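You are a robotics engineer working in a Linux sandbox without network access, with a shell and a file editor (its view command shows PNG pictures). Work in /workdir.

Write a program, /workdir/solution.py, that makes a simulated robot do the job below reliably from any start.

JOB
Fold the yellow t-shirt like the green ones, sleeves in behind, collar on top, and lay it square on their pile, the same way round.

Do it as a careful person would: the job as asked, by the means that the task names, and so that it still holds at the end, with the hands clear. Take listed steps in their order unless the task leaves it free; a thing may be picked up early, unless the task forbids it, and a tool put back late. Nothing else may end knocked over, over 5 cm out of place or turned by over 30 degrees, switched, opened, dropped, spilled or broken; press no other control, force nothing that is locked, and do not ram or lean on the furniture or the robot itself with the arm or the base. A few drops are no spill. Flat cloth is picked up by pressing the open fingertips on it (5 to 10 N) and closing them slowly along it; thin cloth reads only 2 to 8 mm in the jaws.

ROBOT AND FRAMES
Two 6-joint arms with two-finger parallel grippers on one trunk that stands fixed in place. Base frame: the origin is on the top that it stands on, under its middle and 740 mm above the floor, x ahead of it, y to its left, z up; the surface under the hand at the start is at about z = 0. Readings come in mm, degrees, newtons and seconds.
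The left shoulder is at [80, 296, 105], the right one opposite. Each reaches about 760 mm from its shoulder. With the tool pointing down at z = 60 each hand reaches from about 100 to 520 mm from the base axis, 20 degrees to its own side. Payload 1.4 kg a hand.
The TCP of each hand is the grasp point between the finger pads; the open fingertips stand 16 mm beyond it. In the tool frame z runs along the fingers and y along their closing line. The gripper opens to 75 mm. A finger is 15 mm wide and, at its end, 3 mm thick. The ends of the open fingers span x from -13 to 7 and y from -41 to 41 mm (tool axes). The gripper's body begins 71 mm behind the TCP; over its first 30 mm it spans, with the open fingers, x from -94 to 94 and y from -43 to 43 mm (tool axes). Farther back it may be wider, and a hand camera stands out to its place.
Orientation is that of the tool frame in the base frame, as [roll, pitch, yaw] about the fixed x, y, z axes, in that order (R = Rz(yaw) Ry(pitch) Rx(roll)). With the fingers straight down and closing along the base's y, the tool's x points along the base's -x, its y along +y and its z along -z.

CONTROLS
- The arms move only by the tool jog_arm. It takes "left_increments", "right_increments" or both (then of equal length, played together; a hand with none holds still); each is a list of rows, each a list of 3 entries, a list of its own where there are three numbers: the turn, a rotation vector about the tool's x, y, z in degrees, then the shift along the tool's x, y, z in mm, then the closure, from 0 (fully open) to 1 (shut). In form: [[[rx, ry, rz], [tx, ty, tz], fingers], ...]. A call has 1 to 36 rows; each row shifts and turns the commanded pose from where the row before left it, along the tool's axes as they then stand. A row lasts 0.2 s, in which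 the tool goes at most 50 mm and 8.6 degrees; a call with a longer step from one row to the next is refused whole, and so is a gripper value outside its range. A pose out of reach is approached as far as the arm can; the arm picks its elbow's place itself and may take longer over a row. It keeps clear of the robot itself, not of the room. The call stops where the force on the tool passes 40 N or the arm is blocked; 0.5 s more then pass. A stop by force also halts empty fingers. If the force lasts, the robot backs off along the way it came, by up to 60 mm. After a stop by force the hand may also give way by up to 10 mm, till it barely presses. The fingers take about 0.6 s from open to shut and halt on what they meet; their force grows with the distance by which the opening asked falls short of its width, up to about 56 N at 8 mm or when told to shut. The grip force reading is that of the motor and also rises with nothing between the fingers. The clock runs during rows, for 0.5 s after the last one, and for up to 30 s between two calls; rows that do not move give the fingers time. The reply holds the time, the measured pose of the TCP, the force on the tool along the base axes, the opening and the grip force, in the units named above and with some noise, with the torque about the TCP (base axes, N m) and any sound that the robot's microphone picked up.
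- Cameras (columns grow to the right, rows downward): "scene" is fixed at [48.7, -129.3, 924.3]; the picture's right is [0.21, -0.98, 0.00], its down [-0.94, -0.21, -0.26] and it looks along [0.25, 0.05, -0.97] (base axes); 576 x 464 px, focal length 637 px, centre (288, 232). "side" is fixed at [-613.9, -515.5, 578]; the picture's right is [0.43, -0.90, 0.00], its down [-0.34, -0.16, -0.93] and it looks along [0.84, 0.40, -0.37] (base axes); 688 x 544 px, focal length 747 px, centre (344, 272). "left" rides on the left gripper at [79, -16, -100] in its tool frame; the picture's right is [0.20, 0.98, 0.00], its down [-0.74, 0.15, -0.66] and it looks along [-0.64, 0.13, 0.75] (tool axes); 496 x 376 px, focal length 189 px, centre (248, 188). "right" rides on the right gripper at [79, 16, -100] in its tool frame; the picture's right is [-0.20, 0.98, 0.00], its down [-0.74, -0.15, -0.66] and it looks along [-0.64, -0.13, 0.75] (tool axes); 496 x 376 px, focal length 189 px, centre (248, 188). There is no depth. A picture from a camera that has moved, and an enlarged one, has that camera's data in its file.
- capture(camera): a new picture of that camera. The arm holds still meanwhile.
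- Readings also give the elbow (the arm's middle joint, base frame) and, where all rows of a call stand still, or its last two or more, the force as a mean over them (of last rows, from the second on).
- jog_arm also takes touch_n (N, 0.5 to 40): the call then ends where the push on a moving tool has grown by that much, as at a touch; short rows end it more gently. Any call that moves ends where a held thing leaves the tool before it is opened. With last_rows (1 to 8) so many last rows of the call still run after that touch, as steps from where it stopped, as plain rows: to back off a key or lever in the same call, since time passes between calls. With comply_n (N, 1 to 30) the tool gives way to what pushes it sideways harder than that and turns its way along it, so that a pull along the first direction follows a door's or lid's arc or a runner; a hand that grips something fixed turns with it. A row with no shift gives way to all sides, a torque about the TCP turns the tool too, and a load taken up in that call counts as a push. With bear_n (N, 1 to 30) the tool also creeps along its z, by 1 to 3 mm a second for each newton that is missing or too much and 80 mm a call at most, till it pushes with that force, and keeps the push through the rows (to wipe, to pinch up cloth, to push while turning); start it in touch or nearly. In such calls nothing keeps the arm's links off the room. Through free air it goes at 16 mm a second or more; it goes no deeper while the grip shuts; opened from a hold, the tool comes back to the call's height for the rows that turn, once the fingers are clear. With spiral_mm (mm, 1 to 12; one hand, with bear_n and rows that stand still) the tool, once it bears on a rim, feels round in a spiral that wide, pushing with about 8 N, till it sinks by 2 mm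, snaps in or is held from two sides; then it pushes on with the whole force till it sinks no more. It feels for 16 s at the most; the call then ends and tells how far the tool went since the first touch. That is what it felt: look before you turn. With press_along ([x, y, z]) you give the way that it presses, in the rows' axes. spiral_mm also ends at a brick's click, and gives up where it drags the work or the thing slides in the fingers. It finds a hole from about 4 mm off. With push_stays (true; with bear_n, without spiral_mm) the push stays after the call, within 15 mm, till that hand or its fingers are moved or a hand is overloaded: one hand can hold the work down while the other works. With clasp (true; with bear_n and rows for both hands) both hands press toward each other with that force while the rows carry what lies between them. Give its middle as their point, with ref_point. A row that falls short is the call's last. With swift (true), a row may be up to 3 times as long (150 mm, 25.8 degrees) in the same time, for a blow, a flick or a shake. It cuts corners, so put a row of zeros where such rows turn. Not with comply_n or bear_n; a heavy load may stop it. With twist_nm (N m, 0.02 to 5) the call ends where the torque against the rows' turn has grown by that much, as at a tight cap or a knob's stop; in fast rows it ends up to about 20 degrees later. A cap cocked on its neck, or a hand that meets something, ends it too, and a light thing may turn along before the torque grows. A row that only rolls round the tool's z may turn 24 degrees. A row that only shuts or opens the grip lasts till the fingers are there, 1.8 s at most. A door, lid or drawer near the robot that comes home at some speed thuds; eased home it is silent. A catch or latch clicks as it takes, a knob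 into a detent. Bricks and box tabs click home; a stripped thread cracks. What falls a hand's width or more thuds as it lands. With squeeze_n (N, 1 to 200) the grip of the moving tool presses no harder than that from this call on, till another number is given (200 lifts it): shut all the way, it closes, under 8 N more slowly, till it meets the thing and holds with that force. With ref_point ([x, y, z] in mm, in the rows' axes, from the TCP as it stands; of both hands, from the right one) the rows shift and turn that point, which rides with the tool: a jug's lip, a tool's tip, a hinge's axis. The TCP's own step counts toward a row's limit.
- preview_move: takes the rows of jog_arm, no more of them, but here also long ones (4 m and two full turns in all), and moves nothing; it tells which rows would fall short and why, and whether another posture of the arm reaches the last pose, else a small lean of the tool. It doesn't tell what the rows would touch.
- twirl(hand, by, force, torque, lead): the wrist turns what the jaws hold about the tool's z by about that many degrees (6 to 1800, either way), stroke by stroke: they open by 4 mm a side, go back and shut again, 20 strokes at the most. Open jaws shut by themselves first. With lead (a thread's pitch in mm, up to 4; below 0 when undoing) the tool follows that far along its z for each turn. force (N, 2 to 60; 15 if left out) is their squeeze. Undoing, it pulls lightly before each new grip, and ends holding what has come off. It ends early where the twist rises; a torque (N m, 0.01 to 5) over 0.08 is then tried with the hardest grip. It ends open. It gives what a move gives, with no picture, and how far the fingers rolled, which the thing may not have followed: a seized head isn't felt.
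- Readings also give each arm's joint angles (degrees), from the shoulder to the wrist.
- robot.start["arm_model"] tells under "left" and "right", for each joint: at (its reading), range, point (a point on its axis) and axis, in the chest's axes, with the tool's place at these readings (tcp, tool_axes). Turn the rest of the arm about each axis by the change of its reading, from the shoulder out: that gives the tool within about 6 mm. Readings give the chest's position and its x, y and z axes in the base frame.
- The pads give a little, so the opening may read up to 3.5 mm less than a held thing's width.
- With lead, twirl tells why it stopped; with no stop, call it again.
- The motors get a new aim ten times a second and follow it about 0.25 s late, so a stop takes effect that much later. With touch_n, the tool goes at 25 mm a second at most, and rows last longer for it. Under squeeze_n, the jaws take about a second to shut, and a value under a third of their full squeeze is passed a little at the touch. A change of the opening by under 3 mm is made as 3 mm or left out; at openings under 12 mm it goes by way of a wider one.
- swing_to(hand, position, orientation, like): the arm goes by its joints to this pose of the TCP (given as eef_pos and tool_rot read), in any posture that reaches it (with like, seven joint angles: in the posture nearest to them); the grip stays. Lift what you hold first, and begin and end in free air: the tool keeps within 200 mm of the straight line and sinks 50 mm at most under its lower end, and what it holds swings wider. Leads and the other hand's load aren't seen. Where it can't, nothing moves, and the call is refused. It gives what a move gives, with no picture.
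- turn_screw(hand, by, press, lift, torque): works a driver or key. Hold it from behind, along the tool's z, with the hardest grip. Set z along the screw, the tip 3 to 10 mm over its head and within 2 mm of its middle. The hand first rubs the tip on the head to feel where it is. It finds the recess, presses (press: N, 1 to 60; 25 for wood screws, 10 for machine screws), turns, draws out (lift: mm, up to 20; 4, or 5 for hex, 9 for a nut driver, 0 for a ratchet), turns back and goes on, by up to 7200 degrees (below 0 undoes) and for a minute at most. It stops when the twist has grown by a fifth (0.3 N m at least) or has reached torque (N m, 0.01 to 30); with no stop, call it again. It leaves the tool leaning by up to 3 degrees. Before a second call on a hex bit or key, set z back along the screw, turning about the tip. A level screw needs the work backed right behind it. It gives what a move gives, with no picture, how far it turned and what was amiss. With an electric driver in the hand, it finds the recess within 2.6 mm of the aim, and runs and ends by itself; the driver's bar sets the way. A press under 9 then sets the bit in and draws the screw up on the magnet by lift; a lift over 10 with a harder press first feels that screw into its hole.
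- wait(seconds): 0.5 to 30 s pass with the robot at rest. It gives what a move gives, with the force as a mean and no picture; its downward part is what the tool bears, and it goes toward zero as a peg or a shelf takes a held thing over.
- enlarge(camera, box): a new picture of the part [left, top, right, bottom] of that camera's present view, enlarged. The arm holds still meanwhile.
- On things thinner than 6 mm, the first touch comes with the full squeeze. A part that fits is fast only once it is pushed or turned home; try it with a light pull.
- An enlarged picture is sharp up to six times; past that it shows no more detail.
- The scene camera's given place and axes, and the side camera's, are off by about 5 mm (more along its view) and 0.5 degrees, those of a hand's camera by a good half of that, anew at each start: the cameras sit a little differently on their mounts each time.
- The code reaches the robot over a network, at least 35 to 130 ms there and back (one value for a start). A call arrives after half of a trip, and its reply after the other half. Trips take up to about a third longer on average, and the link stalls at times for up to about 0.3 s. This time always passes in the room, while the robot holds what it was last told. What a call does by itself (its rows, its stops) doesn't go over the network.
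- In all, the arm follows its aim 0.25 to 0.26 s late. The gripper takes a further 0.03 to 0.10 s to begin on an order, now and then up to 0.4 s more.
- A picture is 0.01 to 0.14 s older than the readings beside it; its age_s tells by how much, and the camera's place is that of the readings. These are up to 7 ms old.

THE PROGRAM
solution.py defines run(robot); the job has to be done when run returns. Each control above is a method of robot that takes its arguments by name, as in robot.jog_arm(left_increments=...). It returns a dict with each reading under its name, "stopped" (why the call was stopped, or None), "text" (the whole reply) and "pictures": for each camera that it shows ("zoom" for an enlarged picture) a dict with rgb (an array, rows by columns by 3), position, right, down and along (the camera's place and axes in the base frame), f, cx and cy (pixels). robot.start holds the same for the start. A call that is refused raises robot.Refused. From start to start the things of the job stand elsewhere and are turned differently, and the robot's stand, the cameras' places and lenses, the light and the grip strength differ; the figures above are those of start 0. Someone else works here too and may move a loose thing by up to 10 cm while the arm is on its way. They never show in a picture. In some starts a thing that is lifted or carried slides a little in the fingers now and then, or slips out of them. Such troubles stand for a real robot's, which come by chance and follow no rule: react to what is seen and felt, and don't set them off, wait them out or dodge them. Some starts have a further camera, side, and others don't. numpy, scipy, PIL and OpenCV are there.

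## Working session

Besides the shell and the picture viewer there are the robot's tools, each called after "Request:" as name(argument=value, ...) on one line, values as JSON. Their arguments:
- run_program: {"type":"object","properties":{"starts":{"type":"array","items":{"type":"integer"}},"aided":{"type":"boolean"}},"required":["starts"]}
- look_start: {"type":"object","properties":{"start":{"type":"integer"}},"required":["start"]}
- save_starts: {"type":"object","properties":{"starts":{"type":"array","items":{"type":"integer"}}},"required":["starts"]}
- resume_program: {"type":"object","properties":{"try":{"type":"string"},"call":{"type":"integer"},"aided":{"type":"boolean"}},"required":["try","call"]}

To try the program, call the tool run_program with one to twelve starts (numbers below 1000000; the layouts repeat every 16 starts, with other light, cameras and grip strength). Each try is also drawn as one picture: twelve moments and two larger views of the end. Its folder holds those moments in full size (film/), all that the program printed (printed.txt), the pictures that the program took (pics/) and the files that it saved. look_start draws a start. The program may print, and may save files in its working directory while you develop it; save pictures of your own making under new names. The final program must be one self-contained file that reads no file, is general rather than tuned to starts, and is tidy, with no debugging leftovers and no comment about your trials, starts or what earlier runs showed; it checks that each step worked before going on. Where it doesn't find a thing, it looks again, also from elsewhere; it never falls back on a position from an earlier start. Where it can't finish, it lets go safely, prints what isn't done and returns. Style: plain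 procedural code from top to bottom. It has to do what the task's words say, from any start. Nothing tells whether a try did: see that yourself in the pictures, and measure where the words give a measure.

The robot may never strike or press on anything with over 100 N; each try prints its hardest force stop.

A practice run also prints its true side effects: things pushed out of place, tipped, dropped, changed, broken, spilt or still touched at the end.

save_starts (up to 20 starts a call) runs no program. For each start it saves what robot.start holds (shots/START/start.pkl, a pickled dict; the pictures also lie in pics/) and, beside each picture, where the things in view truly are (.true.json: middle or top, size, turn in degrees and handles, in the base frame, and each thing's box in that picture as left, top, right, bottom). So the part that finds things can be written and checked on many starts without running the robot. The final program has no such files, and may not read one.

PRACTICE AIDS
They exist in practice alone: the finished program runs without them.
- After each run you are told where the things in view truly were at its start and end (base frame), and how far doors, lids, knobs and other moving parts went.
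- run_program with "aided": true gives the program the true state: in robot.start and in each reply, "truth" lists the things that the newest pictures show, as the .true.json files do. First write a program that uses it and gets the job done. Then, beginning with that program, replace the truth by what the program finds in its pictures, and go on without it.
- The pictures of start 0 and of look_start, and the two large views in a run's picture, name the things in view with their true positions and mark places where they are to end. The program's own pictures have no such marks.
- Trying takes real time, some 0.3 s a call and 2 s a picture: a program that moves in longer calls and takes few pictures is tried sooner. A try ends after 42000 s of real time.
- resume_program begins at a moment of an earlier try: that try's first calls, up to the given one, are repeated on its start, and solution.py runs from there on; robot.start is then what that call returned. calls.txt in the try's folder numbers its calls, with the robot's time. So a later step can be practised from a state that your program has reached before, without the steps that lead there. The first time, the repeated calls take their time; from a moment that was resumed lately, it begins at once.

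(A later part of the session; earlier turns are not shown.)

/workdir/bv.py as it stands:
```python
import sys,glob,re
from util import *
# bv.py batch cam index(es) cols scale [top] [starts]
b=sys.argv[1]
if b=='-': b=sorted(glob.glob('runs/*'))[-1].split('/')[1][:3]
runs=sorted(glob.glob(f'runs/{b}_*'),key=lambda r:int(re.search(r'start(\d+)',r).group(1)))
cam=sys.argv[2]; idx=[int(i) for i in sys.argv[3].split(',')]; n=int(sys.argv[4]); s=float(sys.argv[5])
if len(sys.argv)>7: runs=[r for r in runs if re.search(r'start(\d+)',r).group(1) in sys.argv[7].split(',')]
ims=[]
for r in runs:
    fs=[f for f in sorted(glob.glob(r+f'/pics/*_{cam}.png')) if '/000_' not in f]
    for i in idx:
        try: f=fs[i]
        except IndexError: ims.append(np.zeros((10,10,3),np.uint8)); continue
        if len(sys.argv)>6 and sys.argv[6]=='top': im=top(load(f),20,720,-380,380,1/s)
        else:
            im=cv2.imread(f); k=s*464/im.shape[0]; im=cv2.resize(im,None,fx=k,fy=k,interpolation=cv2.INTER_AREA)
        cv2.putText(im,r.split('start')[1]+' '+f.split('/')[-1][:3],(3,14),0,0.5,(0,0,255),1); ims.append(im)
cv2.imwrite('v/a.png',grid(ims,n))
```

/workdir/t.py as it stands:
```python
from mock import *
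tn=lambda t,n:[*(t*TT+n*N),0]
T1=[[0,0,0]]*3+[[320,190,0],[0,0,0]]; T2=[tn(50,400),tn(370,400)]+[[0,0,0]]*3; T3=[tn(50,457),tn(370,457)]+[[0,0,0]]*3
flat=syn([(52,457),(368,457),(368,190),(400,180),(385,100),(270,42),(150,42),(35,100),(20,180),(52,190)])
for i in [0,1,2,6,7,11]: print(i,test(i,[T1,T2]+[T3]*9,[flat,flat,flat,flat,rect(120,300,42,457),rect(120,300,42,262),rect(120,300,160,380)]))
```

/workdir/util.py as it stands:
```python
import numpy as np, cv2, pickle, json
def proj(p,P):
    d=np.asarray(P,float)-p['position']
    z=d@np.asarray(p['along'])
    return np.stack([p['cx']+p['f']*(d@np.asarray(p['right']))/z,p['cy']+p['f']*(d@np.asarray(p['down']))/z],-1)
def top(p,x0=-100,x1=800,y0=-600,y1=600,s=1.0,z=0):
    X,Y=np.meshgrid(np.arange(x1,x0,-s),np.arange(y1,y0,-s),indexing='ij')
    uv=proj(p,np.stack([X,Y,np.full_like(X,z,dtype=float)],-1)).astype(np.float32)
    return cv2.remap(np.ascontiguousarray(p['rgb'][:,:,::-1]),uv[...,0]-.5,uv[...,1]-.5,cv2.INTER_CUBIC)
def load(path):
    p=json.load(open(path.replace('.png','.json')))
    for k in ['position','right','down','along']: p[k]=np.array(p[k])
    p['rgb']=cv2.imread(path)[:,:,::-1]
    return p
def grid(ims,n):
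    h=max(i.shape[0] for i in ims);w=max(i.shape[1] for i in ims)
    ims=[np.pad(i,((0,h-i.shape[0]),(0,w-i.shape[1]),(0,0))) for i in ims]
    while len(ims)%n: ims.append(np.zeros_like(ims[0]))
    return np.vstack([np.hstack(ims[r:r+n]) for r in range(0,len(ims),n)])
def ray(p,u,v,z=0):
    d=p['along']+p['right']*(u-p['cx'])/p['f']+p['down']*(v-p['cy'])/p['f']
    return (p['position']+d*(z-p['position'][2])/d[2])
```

View /workdir/v/a.png

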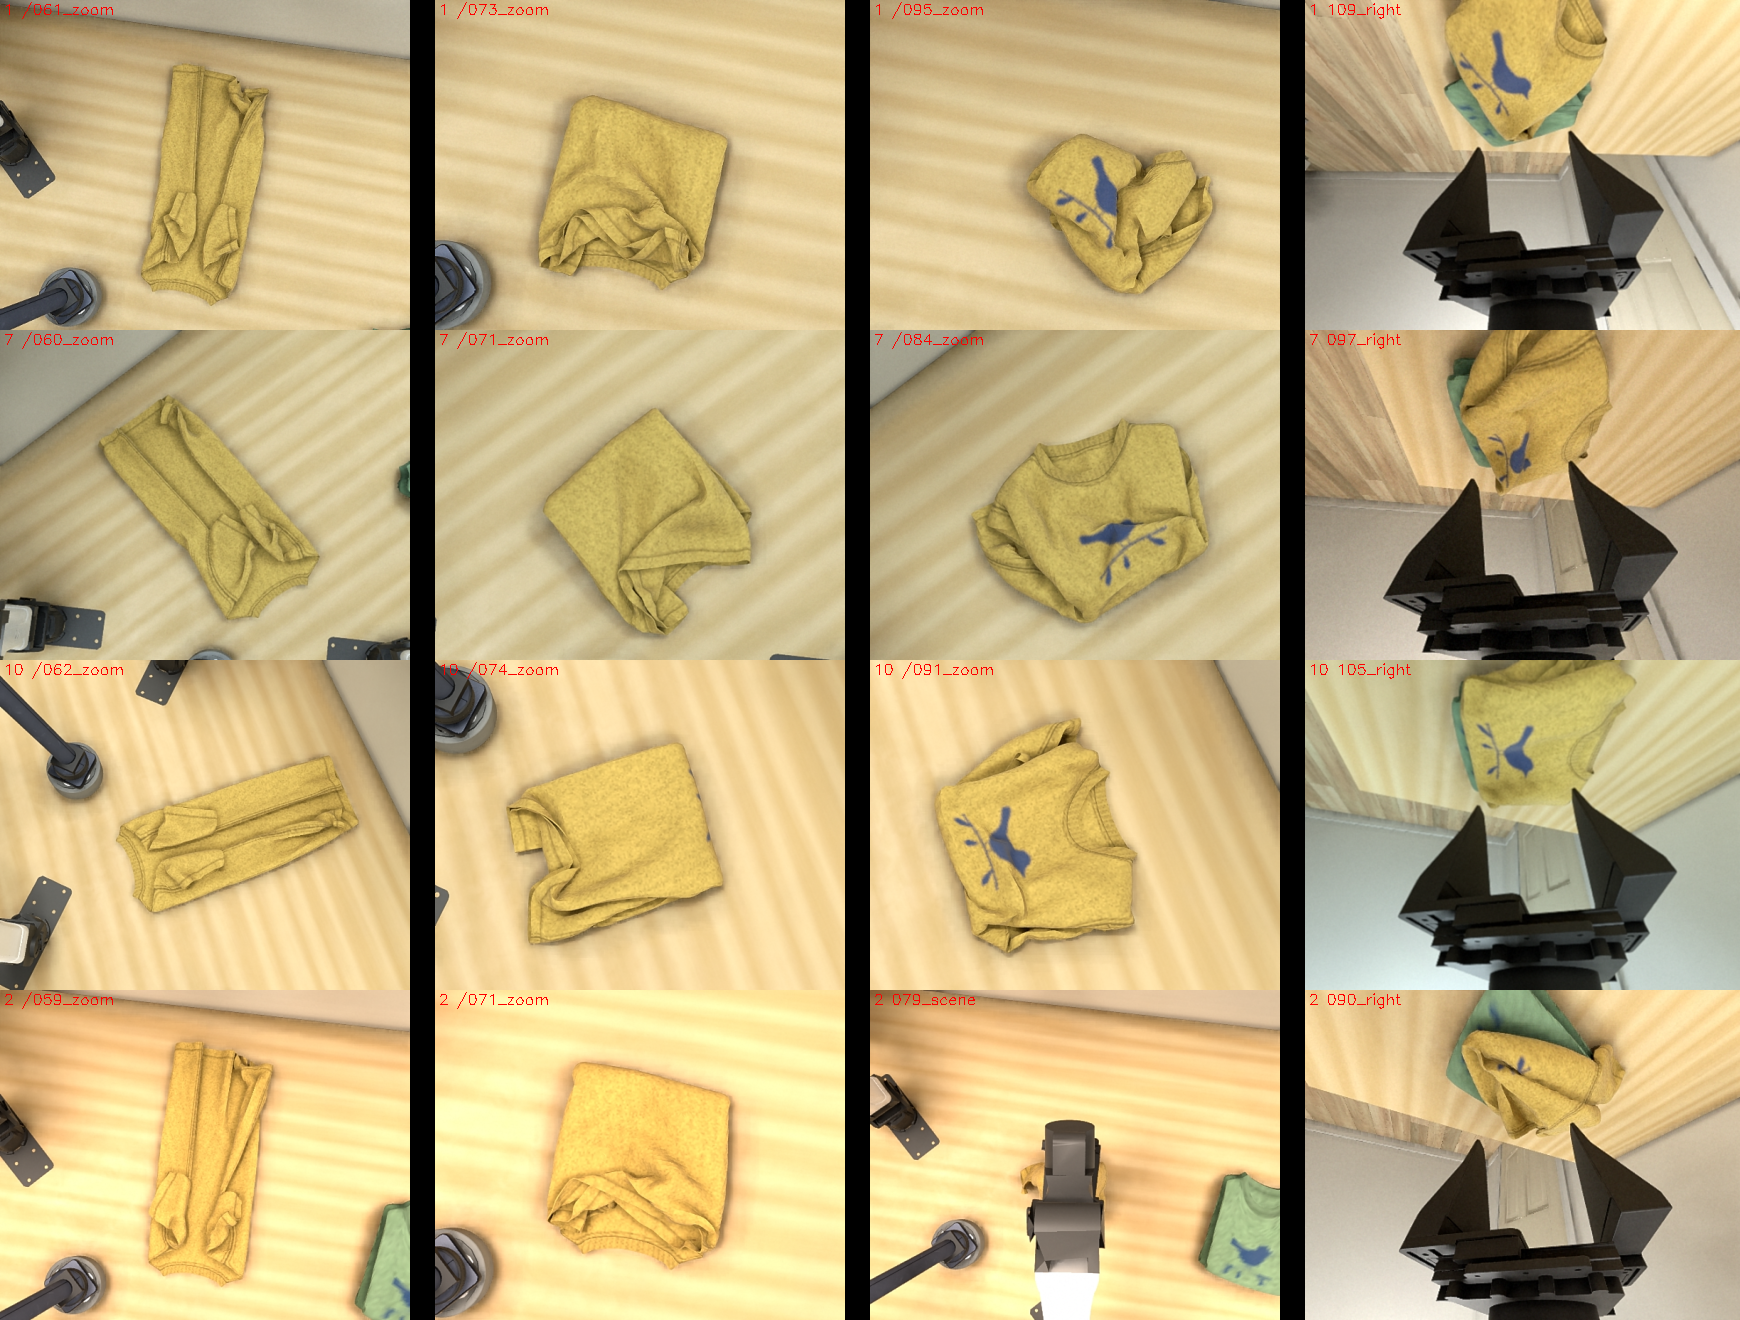

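```bash
cd /workdir && python3 - <<'E'
import glob
from util import *
ims=[]
for k in [4,9,0,1,2,3,5,6,7,10]:
    fs=[f for f in sorted(glob.glob(f'runs/016_start{k}/pics/*.png')) if '/000_' not in f and ('left' in f or 'right' in f)]
    for f in fs[:4]:
        im=cv2.imread(f)[95:235,165:345]; cv2.putText(im,f'{k} {f.split("/")[-1][:5]}',(3,14),0,.5,(0,0,255),1); ims.append(im)
    ims+=[np.zeros((140,180,3),np.uint8)]*(4-len(fs[:4]))
cv2.imwrite('v/a.png',grid(ims,8))
E
for k in 4 9 6; do grep "^pinch" runs/016_start$k/log.txt | tail -2 | cut -c1-160; done
```

```text
pinch 70.3 l [369. 275.   7.] e[-3.  4. 17.] fz 11.2 gap 0.0/28.2 r [100.  53.   6.] e[-3. 11. 18.] fz 11.3 gap 0.0/44.6
pinch 76.7 l [366. 263.   7.] e[-0.  7. 17.] fz 10.4 gap 0.0/28.9 r [106.  42.   7.] e[-5.  9. 19.] fz 11.2 gap 0.0/42.9
pinch 67.1 l [357. 275.   6.] e[ 1.  6. 16.] fz 10.0 gap 1.9/56.1 r [122. 103.   7.] e[-8.  7. 21.] fz 10.9 gap 0.0/40.2
pinch 73.0 r [131.  92.   7.] e[-4.  7. 21.] fz 12.0 gap 0.0/43.3
pinch 116.7 l [410. 232.   3.] e[-2.  1. 19.] fz 12.1 gap 0.0/45.3 r [505. 143.  14.] e[15. 12. 34.] fz 6.5 gap 2.6/59.8
pinch 128.1 l [407. 220.   4.] e[ 1. -1. 19.] fz 12.7 gap 0.0/41.0
```

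View /workdir/v/a.png

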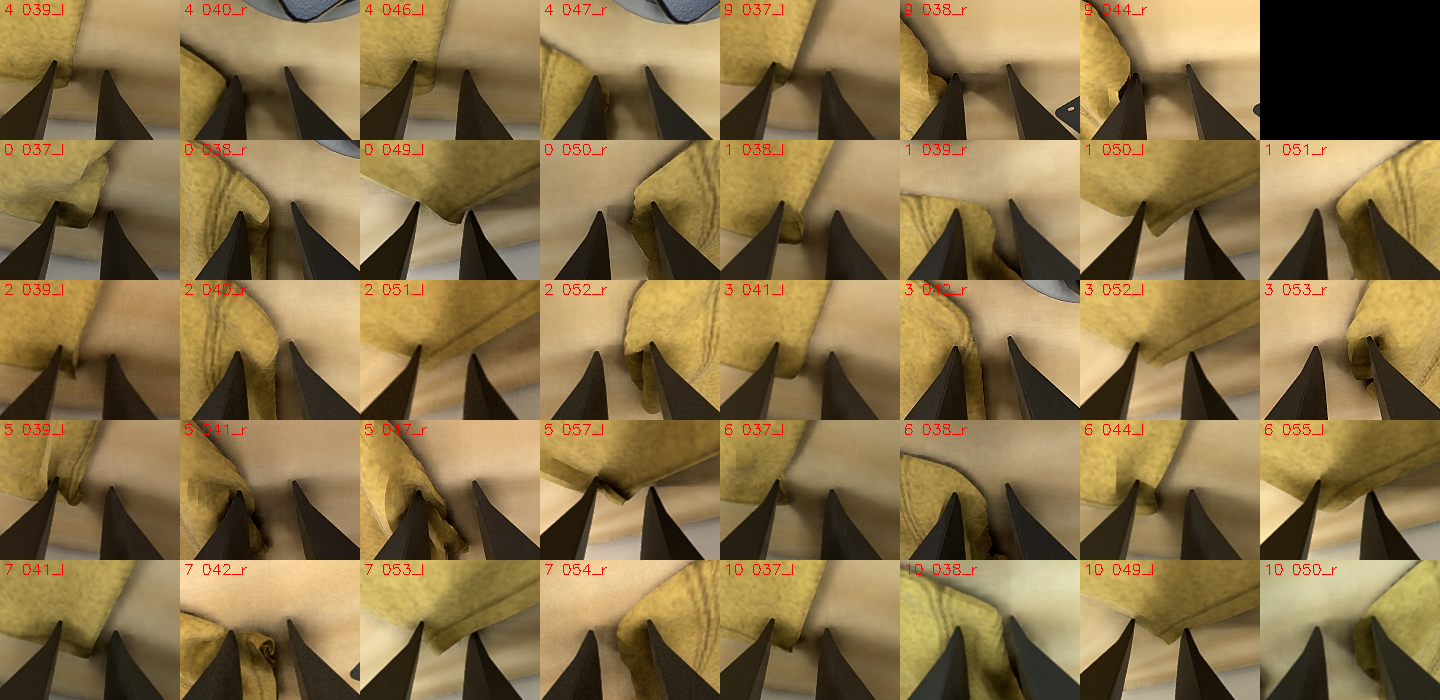

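```bash
cd /workdir && python3 - <<'E'
import glob
from util import *
ims=[]
for k in range(16):
    p=load(f'shots/{k}/pics/000_scene.png')
    ims.append(top(p,0,130,-330,330,2.0,z=8).transpose(1,0,2))
a=grid(ims,16)
hs=[]
for k in (0,5):
    p=load(f'shots/{k}/pics/000_scene.png'); im=top(p,120,330,-280,-70,0.636,z=20)
    cv2.circle(im,(int((-70+183)/.636),int((330-168)/.636)),4,(0,0,255),1); hs.append(im[:330,:330])
cv2.imwrite('v/a.png',np.hstack([a[:330]]+hs))
E
```

```text
(no output)
```

View /workdir/v/a.png

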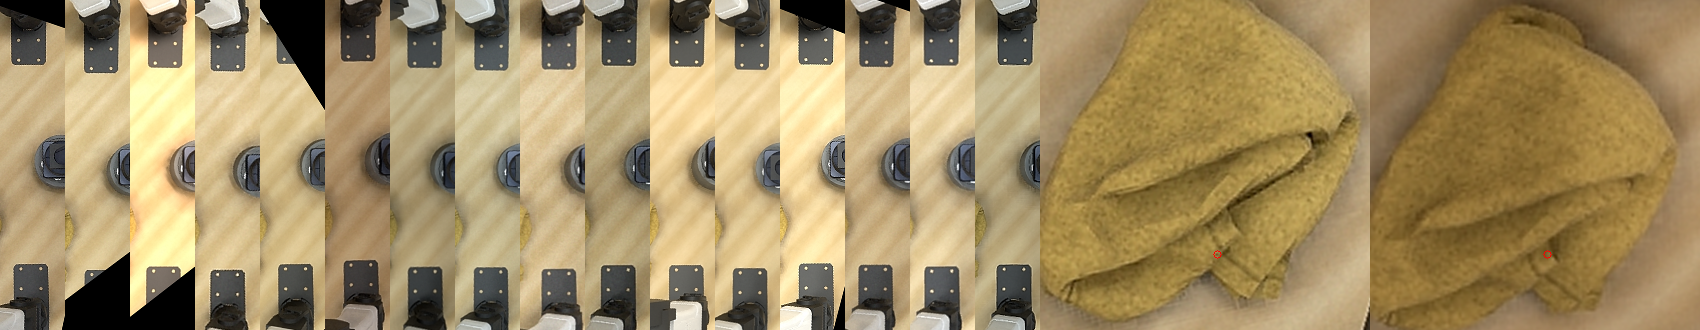

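```bash
cd /workdir && ls && wc -l parts/* exp.py mock.py t.py util.py pv.py bv.py && cat parts/05_dev.py parts/10_arm.py
```

```text
b.sh
bv.py
exp.py
exp_side.py
kin.py
mock.py
motion.py
parts
pics
pv.py
runs
s1.py
s2.py
s3.py
shots
solution.py
start0
t.py
t2.py
util.py
v
   31 parts/05_dev.py
  240 parts/10_arm.py
  143 parts/20_hands.py
  127 parts/30_sight.py
   16 parts/85_dev.py
  130 exp.py
   52 mock.py
    5 t.py
   22 util.py
   14 pv.py
   19 bv.py
  799 total
import time, os, pickle
def log(*a):
    with open("log.txt", "a") as f:
        print(*a, file=f)


def check_paths(paths):
    for h, p in paths.items():
        s = slack(h, p)
        if s.min() < -2.5: log("REACH", h, s.min().round(1), p[s.argmin()].round())
    both = [paths.get(h, aim[h][None]) for h in SIDE]
    n = max(len(b) for b in both)
    g = arms_apart(*[b[np.minimum(np.arange(n), len(b) - 1)] for b in both])
    if g.min() < 0: log("ARMS", g.min().round())


def variant(robot):
    xs = [48.7, 202.2, 242.8, 240.8, 129.1, 303.3, 253.1, 129.3, 326.4, 157.0, 297.2, 32.1, 67.5, 212.6, 200.0, 256.5]
    return int(np.argmin(np.abs(np.array(xs) - (robot.start.get("pictures", {}).get("scene") or robot.capture(camera="scene")["pictures"]["scene"])["position"][0])))


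def show(tag="", hands=("left", "right")):
    log(tag, last["time"], *[f"{h[0]} {measured(h)[:3].round()} e{(measured(h)-aim[h])[:3].round()} fz {last[h+'_force'][2]} gap {last[h+'_finger_gap']}/{last[h+'_finger_force']}" for h in hands])


def truth(robot, cam="scene"):
    r = robot.capture(camera=cam)
    t = [t for t in r["truth"] if "yellow" in t["name"]][0]
    log("   truth", str([t["own_corners"], t["neck"], t["lies_open"], t["top_z"]]).replace(".0", "").replace(" ", ""))
    return np.array(t["own_corners"] + [t["neck"]])

import cv2
import numpy as np
from scipy import ndimage, optimize
from scipy.spatial.transform import Rotation as Rot

# ---------------------------------------------------------------- the arms
# A hand's pose is [x, y, z, tilt, lean, spin, closure]: the fingertips stand at x, y, z; the fingers
# tilt from straight down away from the arm's base, lean sideways, and spin about themselves.

SIDE = {"left": 1.0, "right": -1.0}
OTHER = {"left": "right", "right": "left"}
DOWN = np.diag([-1.0, 1.0, -1.0])
UPPER_ARM, FOREARM, FOREARM_BEND = 264.0, 252.2, 13.76
WRIST, HAND, HAND_OFFSET = 74.0, 165.7, 44.5
FINGERTIPS = np.array([-3.0, 0.0, 16.0])
JOINT_LOW = np.array([-135.0, -83.0, 7.0, -84.0, 8.0, -113.0])
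JOINT_HIGH = np.array([135.0, 113.0, 169.0, 84.0, 172.0, 113.0])
MAST = np.array([[0.0, 0.0, 0.0], [0.0, 0.0, 70.0], [-200.0, 0.0, 750.0]])
UP = np.array([0.0, 0.0, 1.0])

room = {"wall": (np.array([0.70, 0.714, 0.0]), 541.0)}
aim = {}
offset = {hand: np.zeros(2) for hand in SIDE}
last = {}


class Unfinished(Exception):
    """The job cannot go on; the message tells why."""


def unit(v):
    return np.asarray(v, float) / max(np.linalg.norm(v), 1e-9)


def heading(v):
    return np.degrees(np.arctan2(v[1], v[0]))


def toward(degrees):
    return np.array([np.cos(np.radians(degrees)), np.sin(np.radians(degrees))])


def left_of(v):
    return np.array([-v[1], v[0]])


def wrap(degrees):
    return (degrees + 180.0) % 360.0 - 180.0


def foot(hand):
    return np.array([60.0, 300.0 * SIDE[hand], 0.0])


def facing(hand, p):
    p = np.asarray(p, float)
    return np.degrees(np.arctan2(p[..., 1] - foot(hand)[1], p[..., 0] - foot(hand)[0]))


def axes_of(hand, poses):
    """Tool axes (n, 3, 3) of poses (n, 7)."""
    poses = np.atleast_2d(poses)
    wrist = Rot.from_euler("YXZ", poses[:, 3:6] * [-1, 1, -1], degrees=True)
    return (Rot.from_euler("z", facing(hand, poses)[:, None], degrees=True) * wrist).as_matrix() @ DOWN


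def pose_of(hand, p, axes, closure):
    """The pose with the fingertips at p and these tool axes; or one pose for each of many axes."""
    turned = Rot.from_euler("z", -facing(hand, p), degrees=True) * Rot.from_matrix(axes @ DOWN)
    poses = np.zeros(np.shape(axes)[:-2] + (7,))
    poses[..., :3], poses[..., 3:6], poses[..., 6] = p, turned.as_euler("YXZ", degrees=True) * [-1, 1, -1], closure
    return poses


def posture(hand, poses):
    """Joint angles and the places of the arm's parts for poses (n, 7)."""
    poses = np.atleast_2d(poses)
    R = axes_of(hand, poses)
    p = poses[:, :3] - R @ FINGERTIPS
    x, z = R[:, :, 0], R[:, :, 2]
    root = foot(hand) + 105.0 * UP
    w = p - HAND_OFFSET * x - HAND * z - root
    yaw = np.arctan2(w[:, 1], w[:, 0])
    out = np.stack([np.cos(yaw), np.sin(yaw), 0 * yaw], 1)
    pitch = np.arctan2((z * out).sum(1), z[:, 2]) % (2 * np.pi)
    r = (w * out).sum(1) - 20.0 - WRIST * np.sin(pitch)
    h = w[:, 2] - WRIST * np.cos(pitch)
    cosine = (r * r + h * h - UPPER_ARM ** 2 - FOREARM ** 2) / (2 * UPPER_ARM * FOREARM)
    bend = np.arccos(np.clip(cosine, -1, 1))
    shoulder = np.arctan2(r, h) - np.arctan2(FOREARM * np.sin(bend), UPPER_ARM + FOREARM * np.cos(bend))
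    elbow = bend + np.radians(FOREARM_BEND)
    x0 = np.cos(pitch)[:, None] * out - np.sin(pitch)[:, None] * UP
    roll = np.arctan2((x * np.cross(z, x0)).sum(1), (x * x0).sum(1))
    swing = np.arccos(np.clip((z * np.cross(UP, out)).sum(1), -1, 1))
    angles = np.degrees(np.stack([yaw, shoulder, elbow, pitch - shoulder - elbow, swing, roll], 1))
    parts = {
        "shoulder": root + 20.0 * out,
        "elbow": root + (20.0 + UPPER_ARM * np.sin(shoulder))[:, None] * out + UPPER_ARM * np.cos(shoulder)[:, None] * UP,
        "wrist": root + (20.0 + r)[:, None] * out + h[:, None] * UP,
        "cuff": root + w,
        "body": p + R @ np.array([-44.0, 0.0, -90.0]),
        "camera": p + R @ np.array([79.0, -16.0 * SIDE[hand], -100.0]),
        "motor": root + w - 50.0 * x0,
        "tip": poses[:, :3],
    }
    return angles, 200.0 * (0.96 - cosine), parts


def segment_distance(p, a, b):
    d = b - a
    s = np.clip(((p - a) * d).sum(-1) / (d * d).sum(-1), 0, 1)
    return np.linalg.norm(p - a - s[..., None] * d, axis=-1)


def slack(hand, poses):
    """How far poses stay inside the joints' ranges and clear of robot and room; below 0 they don't."""
    angles, stretch, parts = posture(hand, poses)
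    normal, wall = room["wall"]
    gaps = [segment_distance(parts["camera"], parts["shoulder"], parts["elbow"]) - 62.0,
            np.linalg.norm(parts["camera"] - parts["shoulder"], axis=1) - 85.0,
            parts["camera"][:, 2] - 32.0, parts["body"][:, 2] - 48.0]
    for name, radius in (("tip", 22.0), ("camera", 28.0), ("body", 62.0), ("cuff", 50.0), ("motor", 45.0), ("wrist", 55.0)):
        at = parts[name]
        gaps += [wall - 10.0 - radius - at @ normal,
                 segment_distance(at, foot(hand), foot(hand) + 105.0 * UP) - 45.0 - radius,
                 segment_distance(at, MAST[0], MAST[1]) - 55.0 - radius,
                 segment_distance(at, MAST[1], MAST[2]) - 28.0 - radius]
    in_range = np.minimum(angles - JOINT_LOW, JOINT_HIGH - angles).min(1)
    return np.minimum(np.minimum(in_range, stretch), np.min(gaps, axis=0) / 2.0)


def arm_balls(hand, poses):
    """The arm as a chain of balls: middles (n, m, 3) and radii (m)."""
    parts = posture(hand, poses)[2]
    balls = [(parts["camera"], 26.0), (parts["body"], 60.0), (parts["cuff"], 48.0), (parts["motor"], 42.0), (parts["tip"], 14.0),
             (0.5 * (parts["tip"] + parts["body"]), 38.0)]
    for a, b in (("shoulder", "elbow"), ("elbow", "wrist")):
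        balls += [(parts[a] + s * (parts[b] - parts[a]) + 20.0 * UP, 48.0) for s in (0.25, 0.5, 0.75, 1.0)]
    return np.stack([b[0] for b in balls], 1), np.array([b[1] for b in balls])


def arms_apart(left, right):
    """The gap between the two arms for paired poses."""
    a, ra = arm_balls("left", left)
    b, rb = arm_balls("right", right)
    return (np.linalg.norm(a[:, :, None] - b[:, None], axis=3) - ra[:, None] - rb).min((1, 2))


def within_reach(hand, poses):
    """The poses, each with its tilt changed as little as the arm needs."""
    poses = np.array(np.atleast_2d(poses), float)
    changes = np.array(sorted(np.arange(-60.0, 121.0, 3.0), key=abs))
    tried = np.repeat(poses[:, None], len(changes), 1)
    tried[:, :, 3] += changes
    room_left = slack(hand, tried.reshape(-1, 7)).reshape(len(poses), -1)
    return tried[np.arange(len(poses)), np.argmax(np.minimum(room_left, 0.0), axis=1)]


def plan_paths(routes, speed, start=None):
    """One pose a row for each hand, through its waypoints; the hands pass their waypoints together."""
    count = max(len(r) for r in routes.values())
    points = {h: np.array([(start or aim)[h]] + [r[min(i, len(r) - 1)] for i in range(count)], float)
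              for h, r in routes.items()}
    spans = np.max([np.abs(np.diff(w, axis=0) * [1, 1, 1, 3, 3, 3, 60]).max(1) for w in points.values()], axis=0)
    marks = np.concatenate([[0.0]] + [i + np.linspace(0, 1, int(s / 12.0) + 2)[1:] for i, s in enumerate(spans)])
    fine, cost = {}, np.full(len(marks) - 1, 1e-4)
    for hand, w in points.items():
        path = within_reach(hand, np.stack([np.interp(marks, np.arange(count + 1), c) for c in w.T], 1))
        path[1:-1, 3] = ndimage.uniform_filter1d(path[:, 3], 3, mode="nearest")[1:-1]
        path[0] = w[0]
        R = Rot.from_matrix(axes_of(hand, path))
        turn = np.degrees((R[:-1].inv() * R[1:]).magnitude())
        shift = np.linalg.norm(np.diff(path[:, :3] - R.apply(FINGERTIPS), axis=0), axis=1)
        cost = np.max([cost, shift / (0.2 * speed), turn / (8.0 if speed <= 245 else 16.0), np.abs(np.diff(path[:, 6])) / 0.34], axis=0)
        fine[hand] = path
    clock = np.concatenate([[0.0], np.cumsum(cost)])
    ticks = np.linspace(0, clock[-1], int(np.ceil(clock[-1] - 1e-6)) + 1)[1:]
    return {h: np.stack([np.interp(ticks, clock, c) for c in path.T], 1) for h, path in fine.items()}


def measured(hand):
    axes = Rot.from_euler("xyz", last[hand + "_tool_rot"], degrees=True).as_matrix()
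    gap = last[hand + "_finger_gap"]
    closure = 1.0 if gap < 12.0 else opening(gap)
    return pose_of(hand, np.array(last[hand + "_eef_pos"], float) + axes @ FINGERTIPS, axes, closure)


def anchor(robot, hand):
    """Makes the commanded pose known again: the hand is sent to where it stands."""
    aim[hand] = measured(hand)
    try:
        last.update(robot.swing_to(hand=hand, position=last[hand + "_eef_pos"], orientation=last[hand + "_tool_rot"]))
    except robot.Refused as e:
        log("ANCHOR", e)  # DEV
        pass


def play(robot, paths, **options):
    """Sends the hands along paths of one pose a row. False if the robot stopped short."""
    count = max(len(p) for p in paths.values())
    paths = {h: np.asarray(p)[np.minimum(np.arange(count), len(p) - 1)] for h, p in paths.items()}
    for first in range(0, count, 36):
        rows, swift = {}, False
        for hand, path in paths.items():
            poses = np.vstack([aim[hand], path[first:first + 36]])
            R = Rot.from_matrix(axes_of(hand, poses))
            turns = (R[:-1].inv() * R[1:]).as_rotvec(degrees=True)
            shifts = R[:-1].inv().apply(np.diff(poses[:, :3] - R.apply(FINGERTIPS), axis=0))
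            swift |= bool(np.linalg.norm(turns, axis=1).max() > 8.55 or np.linalg.norm(shifts, axis=1).max() > 49.5)
            rows[hand + "_increments"] = [[t.tolist(), s.tolist(), float(np.clip(c, 0, 1))]
                                          for t, s, c in zip(turns, shifts, poses[1:, 6])]
        reply = robot.jog_arm(**rows, **options, **({"swift": True} if swift else {}))
        last.update(reply)
        for hand, path in paths.items():
            aim[hand] = np.array(path[first:first + 36][-1])
        if reply["stopped"] or any("out of reach" in key for key in reply):
            log("STOP", reply["stopped"], [str(v)[:90] for k, v in reply.items() if "out of reach" in k], [(measured(h)[:3].round().tolist(), last[h + "_force"]) for h in paths])  # DEV
            for hand in paths:
                anchor(robot, hand)
            return False
    return True


def move(robot, routes, speed=240.0, rest=0, **options):
    paths = plan_paths(routes, speed)
    check_paths(paths)  # DEV
    return play(robot, {h: np.vstack([p] + [p[-1:]] * rest) for h, p in paths.items()}, **options)


def changed(pose, xy=None, z=None, tilt=None, lean=None, spin=None, closure=None):
    """A copy of a pose with some of its values replaced."""
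    pose = np.array(pose, float)
    for where, value in ((slice(0, 2), xy), (2, z), (3, tilt), (4, lean), (5, spin), (6, closure)):
        if value is not None:
            pose[where] = value
    return pose


def opening(mm):
    return 1.0 - mm / 75.0
```

```bash
cd /workdir && cat parts/20_hands.py parts/30_sight.py parts/85_dev.py
```

```text
# ---------------------------------------------------------------- handling cloth

def parked(hand):
    """A pose that leaves the table free for the scene camera."""
    return np.array([*{"left": (60.0, 480.0), "right": (130.0, -510.0)}[hand], 110.0, 0.0, 0.0, 0.0, opening(40)])


def ready(hand):
    """The pose by way of which a hand leaves its parking place and returns to it."""
    return changed(parked(hand), xy=foot(hand)[:2] + [190.0, -20.0 * SIDE[hand]], z=130.0)


def grip_choices(hand, xy, closing, leeway=0.0, z=0.0, roll=0.0):
    """Poses that pinch at a point along a heading, as (cost, pose), best first."""
    ways = np.array([(closing + half + turn, tilt, lean + (roll if half else -roll), abs(turn), abs(lean))
                     for half in (0.0, 180.0) for turn in np.arange(-leeway, leeway + 1.0, 15.0)
                     for tilt in np.arange(-60.0, 61.0, 5.0) for lean in (0.0, -10.0, 10.0, -20.0, 20.0)])
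    axes = Rot.from_euler("ZYX", np.stack([ways[:, 0] - 90.0, -ways[:, 1], ways[:, 2]], 1), degrees=True).as_matrix() @ DOWN
    poses = pose_of(hand, np.array([xy[0], xy[1], z]), axes, 0.0)
    out = 10.0 * unit(xy - foot(hand)[:2])
    fits = np.min([slack(hand, poses + [*step, 0, 0, 0, 0]) for step in ((0, 0, 0), (*out, 30), (*-out, 30))], axis=0) >= 0
    radial = np.abs(np.sin(np.radians(poses[:, 5]))) * max(np.linalg.norm(xy - foot(hand)[:2]) - 380.0, 0.0)
    cost = np.abs(ways[:, 1]) + 4.0 * ways[:, 4] + 0.35 * ways[:, 3] + 0.04 * np.abs(poses[:, 5]) + 0.4 * radial
    return [(cost[i], poses[i]) for i in np.argsort(cost) if fits[i]]


def holds(hand):
    return 0.8 < last[hand + "_finger_gap"] < 25.0 and aim[hand][6] > 0.99


def route_to(hand, pose, clear):
    """Waypoints through free air to a pose."""
    route = [changed(aim[hand], z=max(aim[hand][2], clear))]
    if SIDE[hand] * (aim[hand][1] - foot(hand)[1]) > 60.0 and aim[hand][0] < 200.0:
        route.append(changed(ready(hand), spin=0.4 * pose[5], closure=pose[6]))
    return route + [changed(pose, z=max(pose[2], clear)), pose]


def give_of(hand, xy):
    """How far beyond the fingertips the soft arm has to be sent to press with about 7 N."""
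    return 13.0 + 0.04 * max(np.linalg.norm(xy[:2] - foot(hand)[:2]) - 240.0, 0.0)


def pinch(robot, grips, shirt=None, gap=36.0, sweep=None, clear=75.0, press=True):
    """Presses the open fingertips on the cloth and closes them. grips: hand -> pose.

    With sweep (hand -> direction) the hand moves as it closes, so that the finger on that side stands still.
    Returns where each hand has taken hold, or None if one of them is empty."""
    slides = {h: 0.5 * gap * sweep[h] if sweep and h in sweep else np.zeros(2) for h in grips}
    starts = {h: changed(g, g[:2] - slides[h] + offset[h], closure=opening(gap)) for h, g in grips.items()}
    routes = {h: route_to(h, changed(s, z=s[2] + 16.0), s[2] + clear) for h, s in starts.items()}
    longest = max(len(r) for r in routes.values())
    move(robot, {h: r[:1] * (longest - len(r)) + r for h, r in routes.items()}, speed=300.0)
    paths = {}
    for hand, start in starts.items():
        xy = start[:2] - 0.7 * np.clip(measured(hand)[:2] - start[:2], -12.0, 12.0)
        touch = changed(start, xy, start[2] + (7.0 - 0.8 * give_of(hand, xy) if press else 0.0))
        paths[hand] = np.array([changed(start, xy, start[2] + 8.0), touch, touch])
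    play(robot, paths)
    taken = {}
    for hand, start in starts.items():
        at = measured(hand)
        if shirt:
            robot.capture(camera=hand)  # DEV
        taken[hand] = at[:2] + slides[hand] - offset[hand]
        deeper = max(aim[hand][2] - at[2] + give_of(hand, at), 3.0) if press else 0.0
        pressed = changed(aim[hand], aim[hand][:2] - 0.7 * deeper * unit(at[:2] - foot(hand)[:2]), aim[hand][2] - deeper)
        paths[hand] = pressed, changed(pressed, pressed[:2] + slides[hand], pressed[2] - 2.0, closure=1.0)
    for _ in range(3):
        pressed = {h: changed(p[0], closure=aim[h][6]) for h, p in paths.items()}
        if play(robot, {h: np.vstack([0.5 * (aim[h] + pressed[h]), np.linspace(pressed[h], p[1], 6), p[1]]) for h, p in paths.items()}):
            break
    show("pinch", grips)  # DEV
    return taken if all(holds(hand) for hand in grips) else None


def held_at(hand, xy, z):
    """The pose of a hand that holds cloth at a point, as upright as it can."""
    return changed(aim[hand], xy, z, tilt=min(aim[hand][3], 20.0), lean=0.0)


def let_go(robot, hands, away=None, gap=24.0, park=True):
    """Opens the hands, draws them off the cloth and parks them."""
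    play(robot, {h: np.array([changed(aim[h], z=aim[h][2] + k, closure=opening(gap)) for k in (0.6, 1.2, 1.8)]) for h in hands})
    routes = {}
    for hand in hands:
        off = aim[hand][:2] + (away[hand] if away else 0.0)
        routes[hand] = [changed(aim[hand], off, aim[hand][2] + 25.0), changed(aim[hand], off, aim[hand][2] + 80.0)]
        if park:
            routes[hand] += [ready(hand), parked(hand)]
    move(robot, routes, speed=300.0)


def carried(hand, grip, xy, z, upright=1.0, turn=0.0):
    """The pose of a hand that has carried its hold elsewhere, turned it, and come so much of the way upright."""
    spin = grip[5] + wrap(facing(hand, xy) - facing(hand, grip)) - turn
    return changed(grip, xy, z, (1.0 - upright) * grip[3], (1.0 - upright) * grip[4], spin, 1.0)


def grips_for(wishes, z=0.0):
    """The best poses to pinch with, or None. wishes: hand -> (point, closing heading, leeway, point to go on to)."""
    choices = {}
    for hand, (xy, closing, leeway, to) in wishes.items():
        found = grip_choices(hand, np.asarray(xy, float), closing, leeway, z)[:160]
        if found and to is not None:
            ends = within_reach(hand, [carried(hand, grip, to, z + 20.0) for _, grip in found])
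            found = [choice for choice, room_left in zip(found, slack(hand, ends)) if room_left >= 0]
        if not found:
            return None
        choices[hand] = found[:80]
    if len(choices) == 1:
        return {hand: found[0][1] for hand, found in choices.items()}
    pairs = sorted(((a + b, left, right) for a, left in choices["left"] for b, right in choices["right"]), key=lambda p: p[0])
    clear = arms_apart(np.array([p[1] for p in pairs]), np.array([p[2] for p in pairs])) >= 8.0
    return dict(zip(SIDE, pairs[np.argmax(clear)][1:])) if clear.any() else None


def leaned_apart(routes):
    """Routes of both hands, with the hands leaned away from each other where they come close."""
    result = {hand: [] for hand in SIDE}
    for poses in zip(routes["left"], routes["right"]):
        hinge = np.array([*left_of(unit(poses[0][:2] - poses[1][:2])), 0.0])
        tried = []
        for hand, pose in zip(SIDE, poses):
            leans = Rot.from_rotvec(np.outer(np.arange(0.0, 36.0, 5.0), SIDE[hand] * hinge), degrees=True)
            tried.append(within_reach(hand, pose_of(hand, pose[:3], leans.as_matrix() @ axes_of(hand, pose)[0], pose[6])))
        best = np.argmax(np.minimum(arms_apart(*tried), 12.0))
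        for hand, options in zip(SIDE, tried):
            result[hand].append(options[best])
    return result


def arc(hand, grip, end_xy, end_z, rise=0.4):
    """Waypoints that carry a held edge over to end_xy."""
    step = end_xy - grip[:2]
    route = [changed(grip, z=grip[2] + 8.0, closure=1.0)]
    for s in np.linspace(0.0, 1.0, 7)[1:]:
        along = 0.5 - 0.5 * np.cos(np.pi * s)
        z = grip[2] + (end_z - grip[2]) * s + rise * np.linalg.norm(step) * np.sin(np.pi * s)
        route.append(carried(hand, grip, grip[:2] + along * step, z, s))
    return route


# ---------------------------------------------------------------- seeing
# Pictures are redrawn as seen from straight above, on one grid over the table.

CELL = 2.0
GRID = np.stack(np.meshgrid(np.arange(-160.0, 800.0, CELL), np.arange(-760.0, 620.0, CELL), indexing="ij"), -1)


def project(picture, points):
    """Pixel (column, row) and depth of points (..., 3)."""
    d = np.asarray(points, float) - picture["position"]
    depth = d @ np.asarray(picture["along"], float)
    scale = picture["f"] / np.maximum(depth, 1.0)
    return np.stack([picture["cx"] + scale * (d @ np.asarray(picture["right"], float)),
                     picture["cy"] + scale * (d @ np.asarray(picture["down"], float))], -1), depth


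def sample(picture, xy, z):
    """The picture's colours at places (rows, columns, 2) of a level plane, and which of them it shows."""
    pixels, depth = project(picture, np.concatenate([xy, np.full(xy.shape[:2] + (1,), float(z))], -1))
    rgb = np.asarray(picture["rgb"], np.float32)
    shown = (depth > 20.0) & (pixels > 1.0).all(-1) & (pixels < np.array(rgb.shape[1::-1]) - 1.0).all(-1)
    pixels = np.clip(pixels - 0.5, -5.0, 5000.0).astype(np.float32)
    return cv2.remap(cv2.GaussianBlur(rgb, (0, 0), 0.8), pixels[..., 0], pixels[..., 1], cv2.INTER_LINEAR), shown


def tints(colours):
    """How yellow and how green colours are, whatever their brightness."""
    r, g, b = np.moveaxis(np.log(colours + 4.0), -1, 0)
    return (g - b) - 0.6 * (r - g), g - r


def largest_patch(mask):
    labels, count = ndimage.label(ndimage.binary_opening(mask, iterations=1))
    if not count:
        return np.zeros_like(mask)
    return ndimage.binary_fill_holes(labels == 1 + np.argmax(np.bincount(labels.ravel())[1:]))


def yellow_mask(colours, shown):
    """Where the yellow cloth is, told from the bare table round it."""
    yellow, green = tints(colours)
    lit = shown & (colours.max(-1) > 0.3 * np.percentile(colours.max(-1)[shown], 80))
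    warm = lit & (green < -0.03)
    if warm.sum() < 200:
        return np.zeros_like(shown)
    table, cloth = np.percentile(yellow[warm], [20.0, 99.0])
    if cloth - table < 0.2:
        return np.zeros_like(shown)
    for _ in range(3):
        mask = largest_patch(shown & (green < 0.0) & (colours.max(-1) > 25.0) & (yellow > 0.5 * (table + cloth)))
        rim = ndimage.binary_dilation(mask, iterations=12) & ~ndimage.binary_dilation(mask, iterations=3) & warm
        if mask.sum() < 50 or rim.sum() < 50:
            break
        table, cloth = np.median(yellow[rim]), np.median(yellow[mask])
    return mask


def outline_of(mask, places=GRID):
    contour = max(cv2.findContours(mask.astype(np.uint8), cv2.RETR_EXTERNAL, cv2.CHAIN_APPROX_NONE)[0], key=len)[:, 0]
    return places[contour[:, 1], contour[:, 0]]


def on_table(xy):
    normal, wall = room["wall"]
    return (xy @ normal[:2] < wall - 3.0) & (xy @ normal[:2] > -240.0)


def shirt_in(picture, z=4.0):
    colours, shown = sample(picture, GRID, z)
    mask = yellow_mask(colours, shown & on_table(GRID))
    if mask.sum() * CELL ** 2 < 4000.0:
        return None
    return {"mask": mask, "colours": colours, "points": GRID[mask], "outline": outline_of(mask), "area": mask.sum() * CELL ** 2}


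def edges_along(points, origin, axis, stations):
    """The cloth's right and left edges (offsets to the left of an axis) at stations along that axis."""
    along, across = (points - origin) @ axis, (points - origin) @ left_of(axis)
    slices = [across[np.abs(along - v) <= 2.5] for v in stations]
    return np.array([(s.min(), s.max()) if len(s) else (np.nan, np.nan) for s in slices])


def body_frame(shirt, axis):
    """The middle of the hem, the direction to the collar, the width and the length of a shirt that lies flat."""
    points = shirt["points"]
    hem = points.mean(0)
    for _ in range(3):
        hem = hem + axis * np.percentile((points - hem) @ axis, 1.0)
        stations = np.arange(35.0, 230.0, 8.0)
        edges = edges_along(points, hem, axis, stations)
        seen = np.isfinite(edges[:, 0])
        slope, offset = np.polyfit(stations[seen], edges[seen].mean(1), 1)
        hem, axis = hem + offset * left_of(axis), unit(axis + slope * left_of(axis))
    ends = edges_along(points, hem, -left_of(axis), np.arange(-60.0, 61.0, 10.0))
    start = np.nanmedian(ends[:, 0])
    return {"hem": hem + start * axis, "axis": axis, "width": np.nanmedian(edges[:, 1] - edges[:, 0]) + CELL,
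            "length": np.nanpercentile(ends[:, 1], 75) - start + CELL}


def seen_from_hand(robot, hand, shirt):
    """How far the cloth under the fingertips lies off its place in the scene picture, as the hand's camera sees it."""
    pose = measured(hand)
    near, z = pose[:2], pose[2] - 10.0 * abs(np.sin(np.radians(pose[3]))) + 3.0
    picture = robot.capture(camera=hand)["pictures"][hand]
    half, play_room = 40, 16
    i, j = np.round((near - GRID[0, 0]) / CELL).astype(int)
    window = GRID[i - half:i + half + 1, j - half:j + half + 1]
    colours, shown = sample(picture, window, z)
    yellow, green = tints(colours)
    bright = colours.max(-1) > 0.5 * np.percentile(colours.max(-1)[shown], 70)
    usable = ndimage.binary_erosion(shown & bright & (green < 0.0) & on_table(window), iterations=2)
    if usable.sum() < 500:
        return None
    table, cloth = np.percentile(yellow[usable], [5.0, 95.0])
    if cloth - table < 0.2:
        return None
    weight = usable * np.exp(-((window - near) ** 2).sum(-1) / (2 * 35.0 ** 2))
    vote = weight * np.clip(4.0 * (yellow - 0.5 * (table + cloth)) / (cloth - table), -1.0, 1.0)
    reach = half + play_room
    known = 2.0 * shirt["mask"][i - reach:i + reach + 1, j - reach:j + reach + 1] - 1.0
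    fit = cv2.matchTemplate(known.astype(np.float32), vote.astype(np.float32), cv2.TM_CCORR) / np.abs(vote).sum()
    shifts = CELL * (play_room - np.moveaxis(np.indices(fit.shape), 0, -1))
    best = np.unravel_index(np.argmax(fit - 1e-4 * ((shifts - offset[hand]) ** 2).sum(-1)), fit.shape)
    log("   hand", hand, shifts[best], fit[best].round(2))  # DEV
    return shifts[best] if fit[best] > 0.75 else None


N=np.array([.70,.714]); TT=np.array([.714,-.70])
def tn(t,n): return t*TT+n*N
def G(hand,xy,closing,leeway=0,**k):
    return grip_choices(hand,np.array(xy[:2],float),closing,leeway,**k)[0][1]
def look(robot,xy=None,half=310):
    xy=tn(205,260) if xy is None else xy
    if 'scene' not in room: room['scene']=robot.capture(camera='scene')['pictures']['scene']
    p=room['scene']; u,z=project(p,[*xy,0]); r=half*p['f']/z
    r=robot.enlarge(camera='scene',box=[int(max(0,u[0]-r)),int(max(0,u[1]-r)),int(min(576,u[0]+r)),int(min(464,u[1]+r))])
    return shirt_in(r['pictures']['zoom'])
def begin(robot):
    last.update(robot.wait(seconds=0.5))
    for h in SIDE: anchor(robot,h)
    return variant(robot)
```

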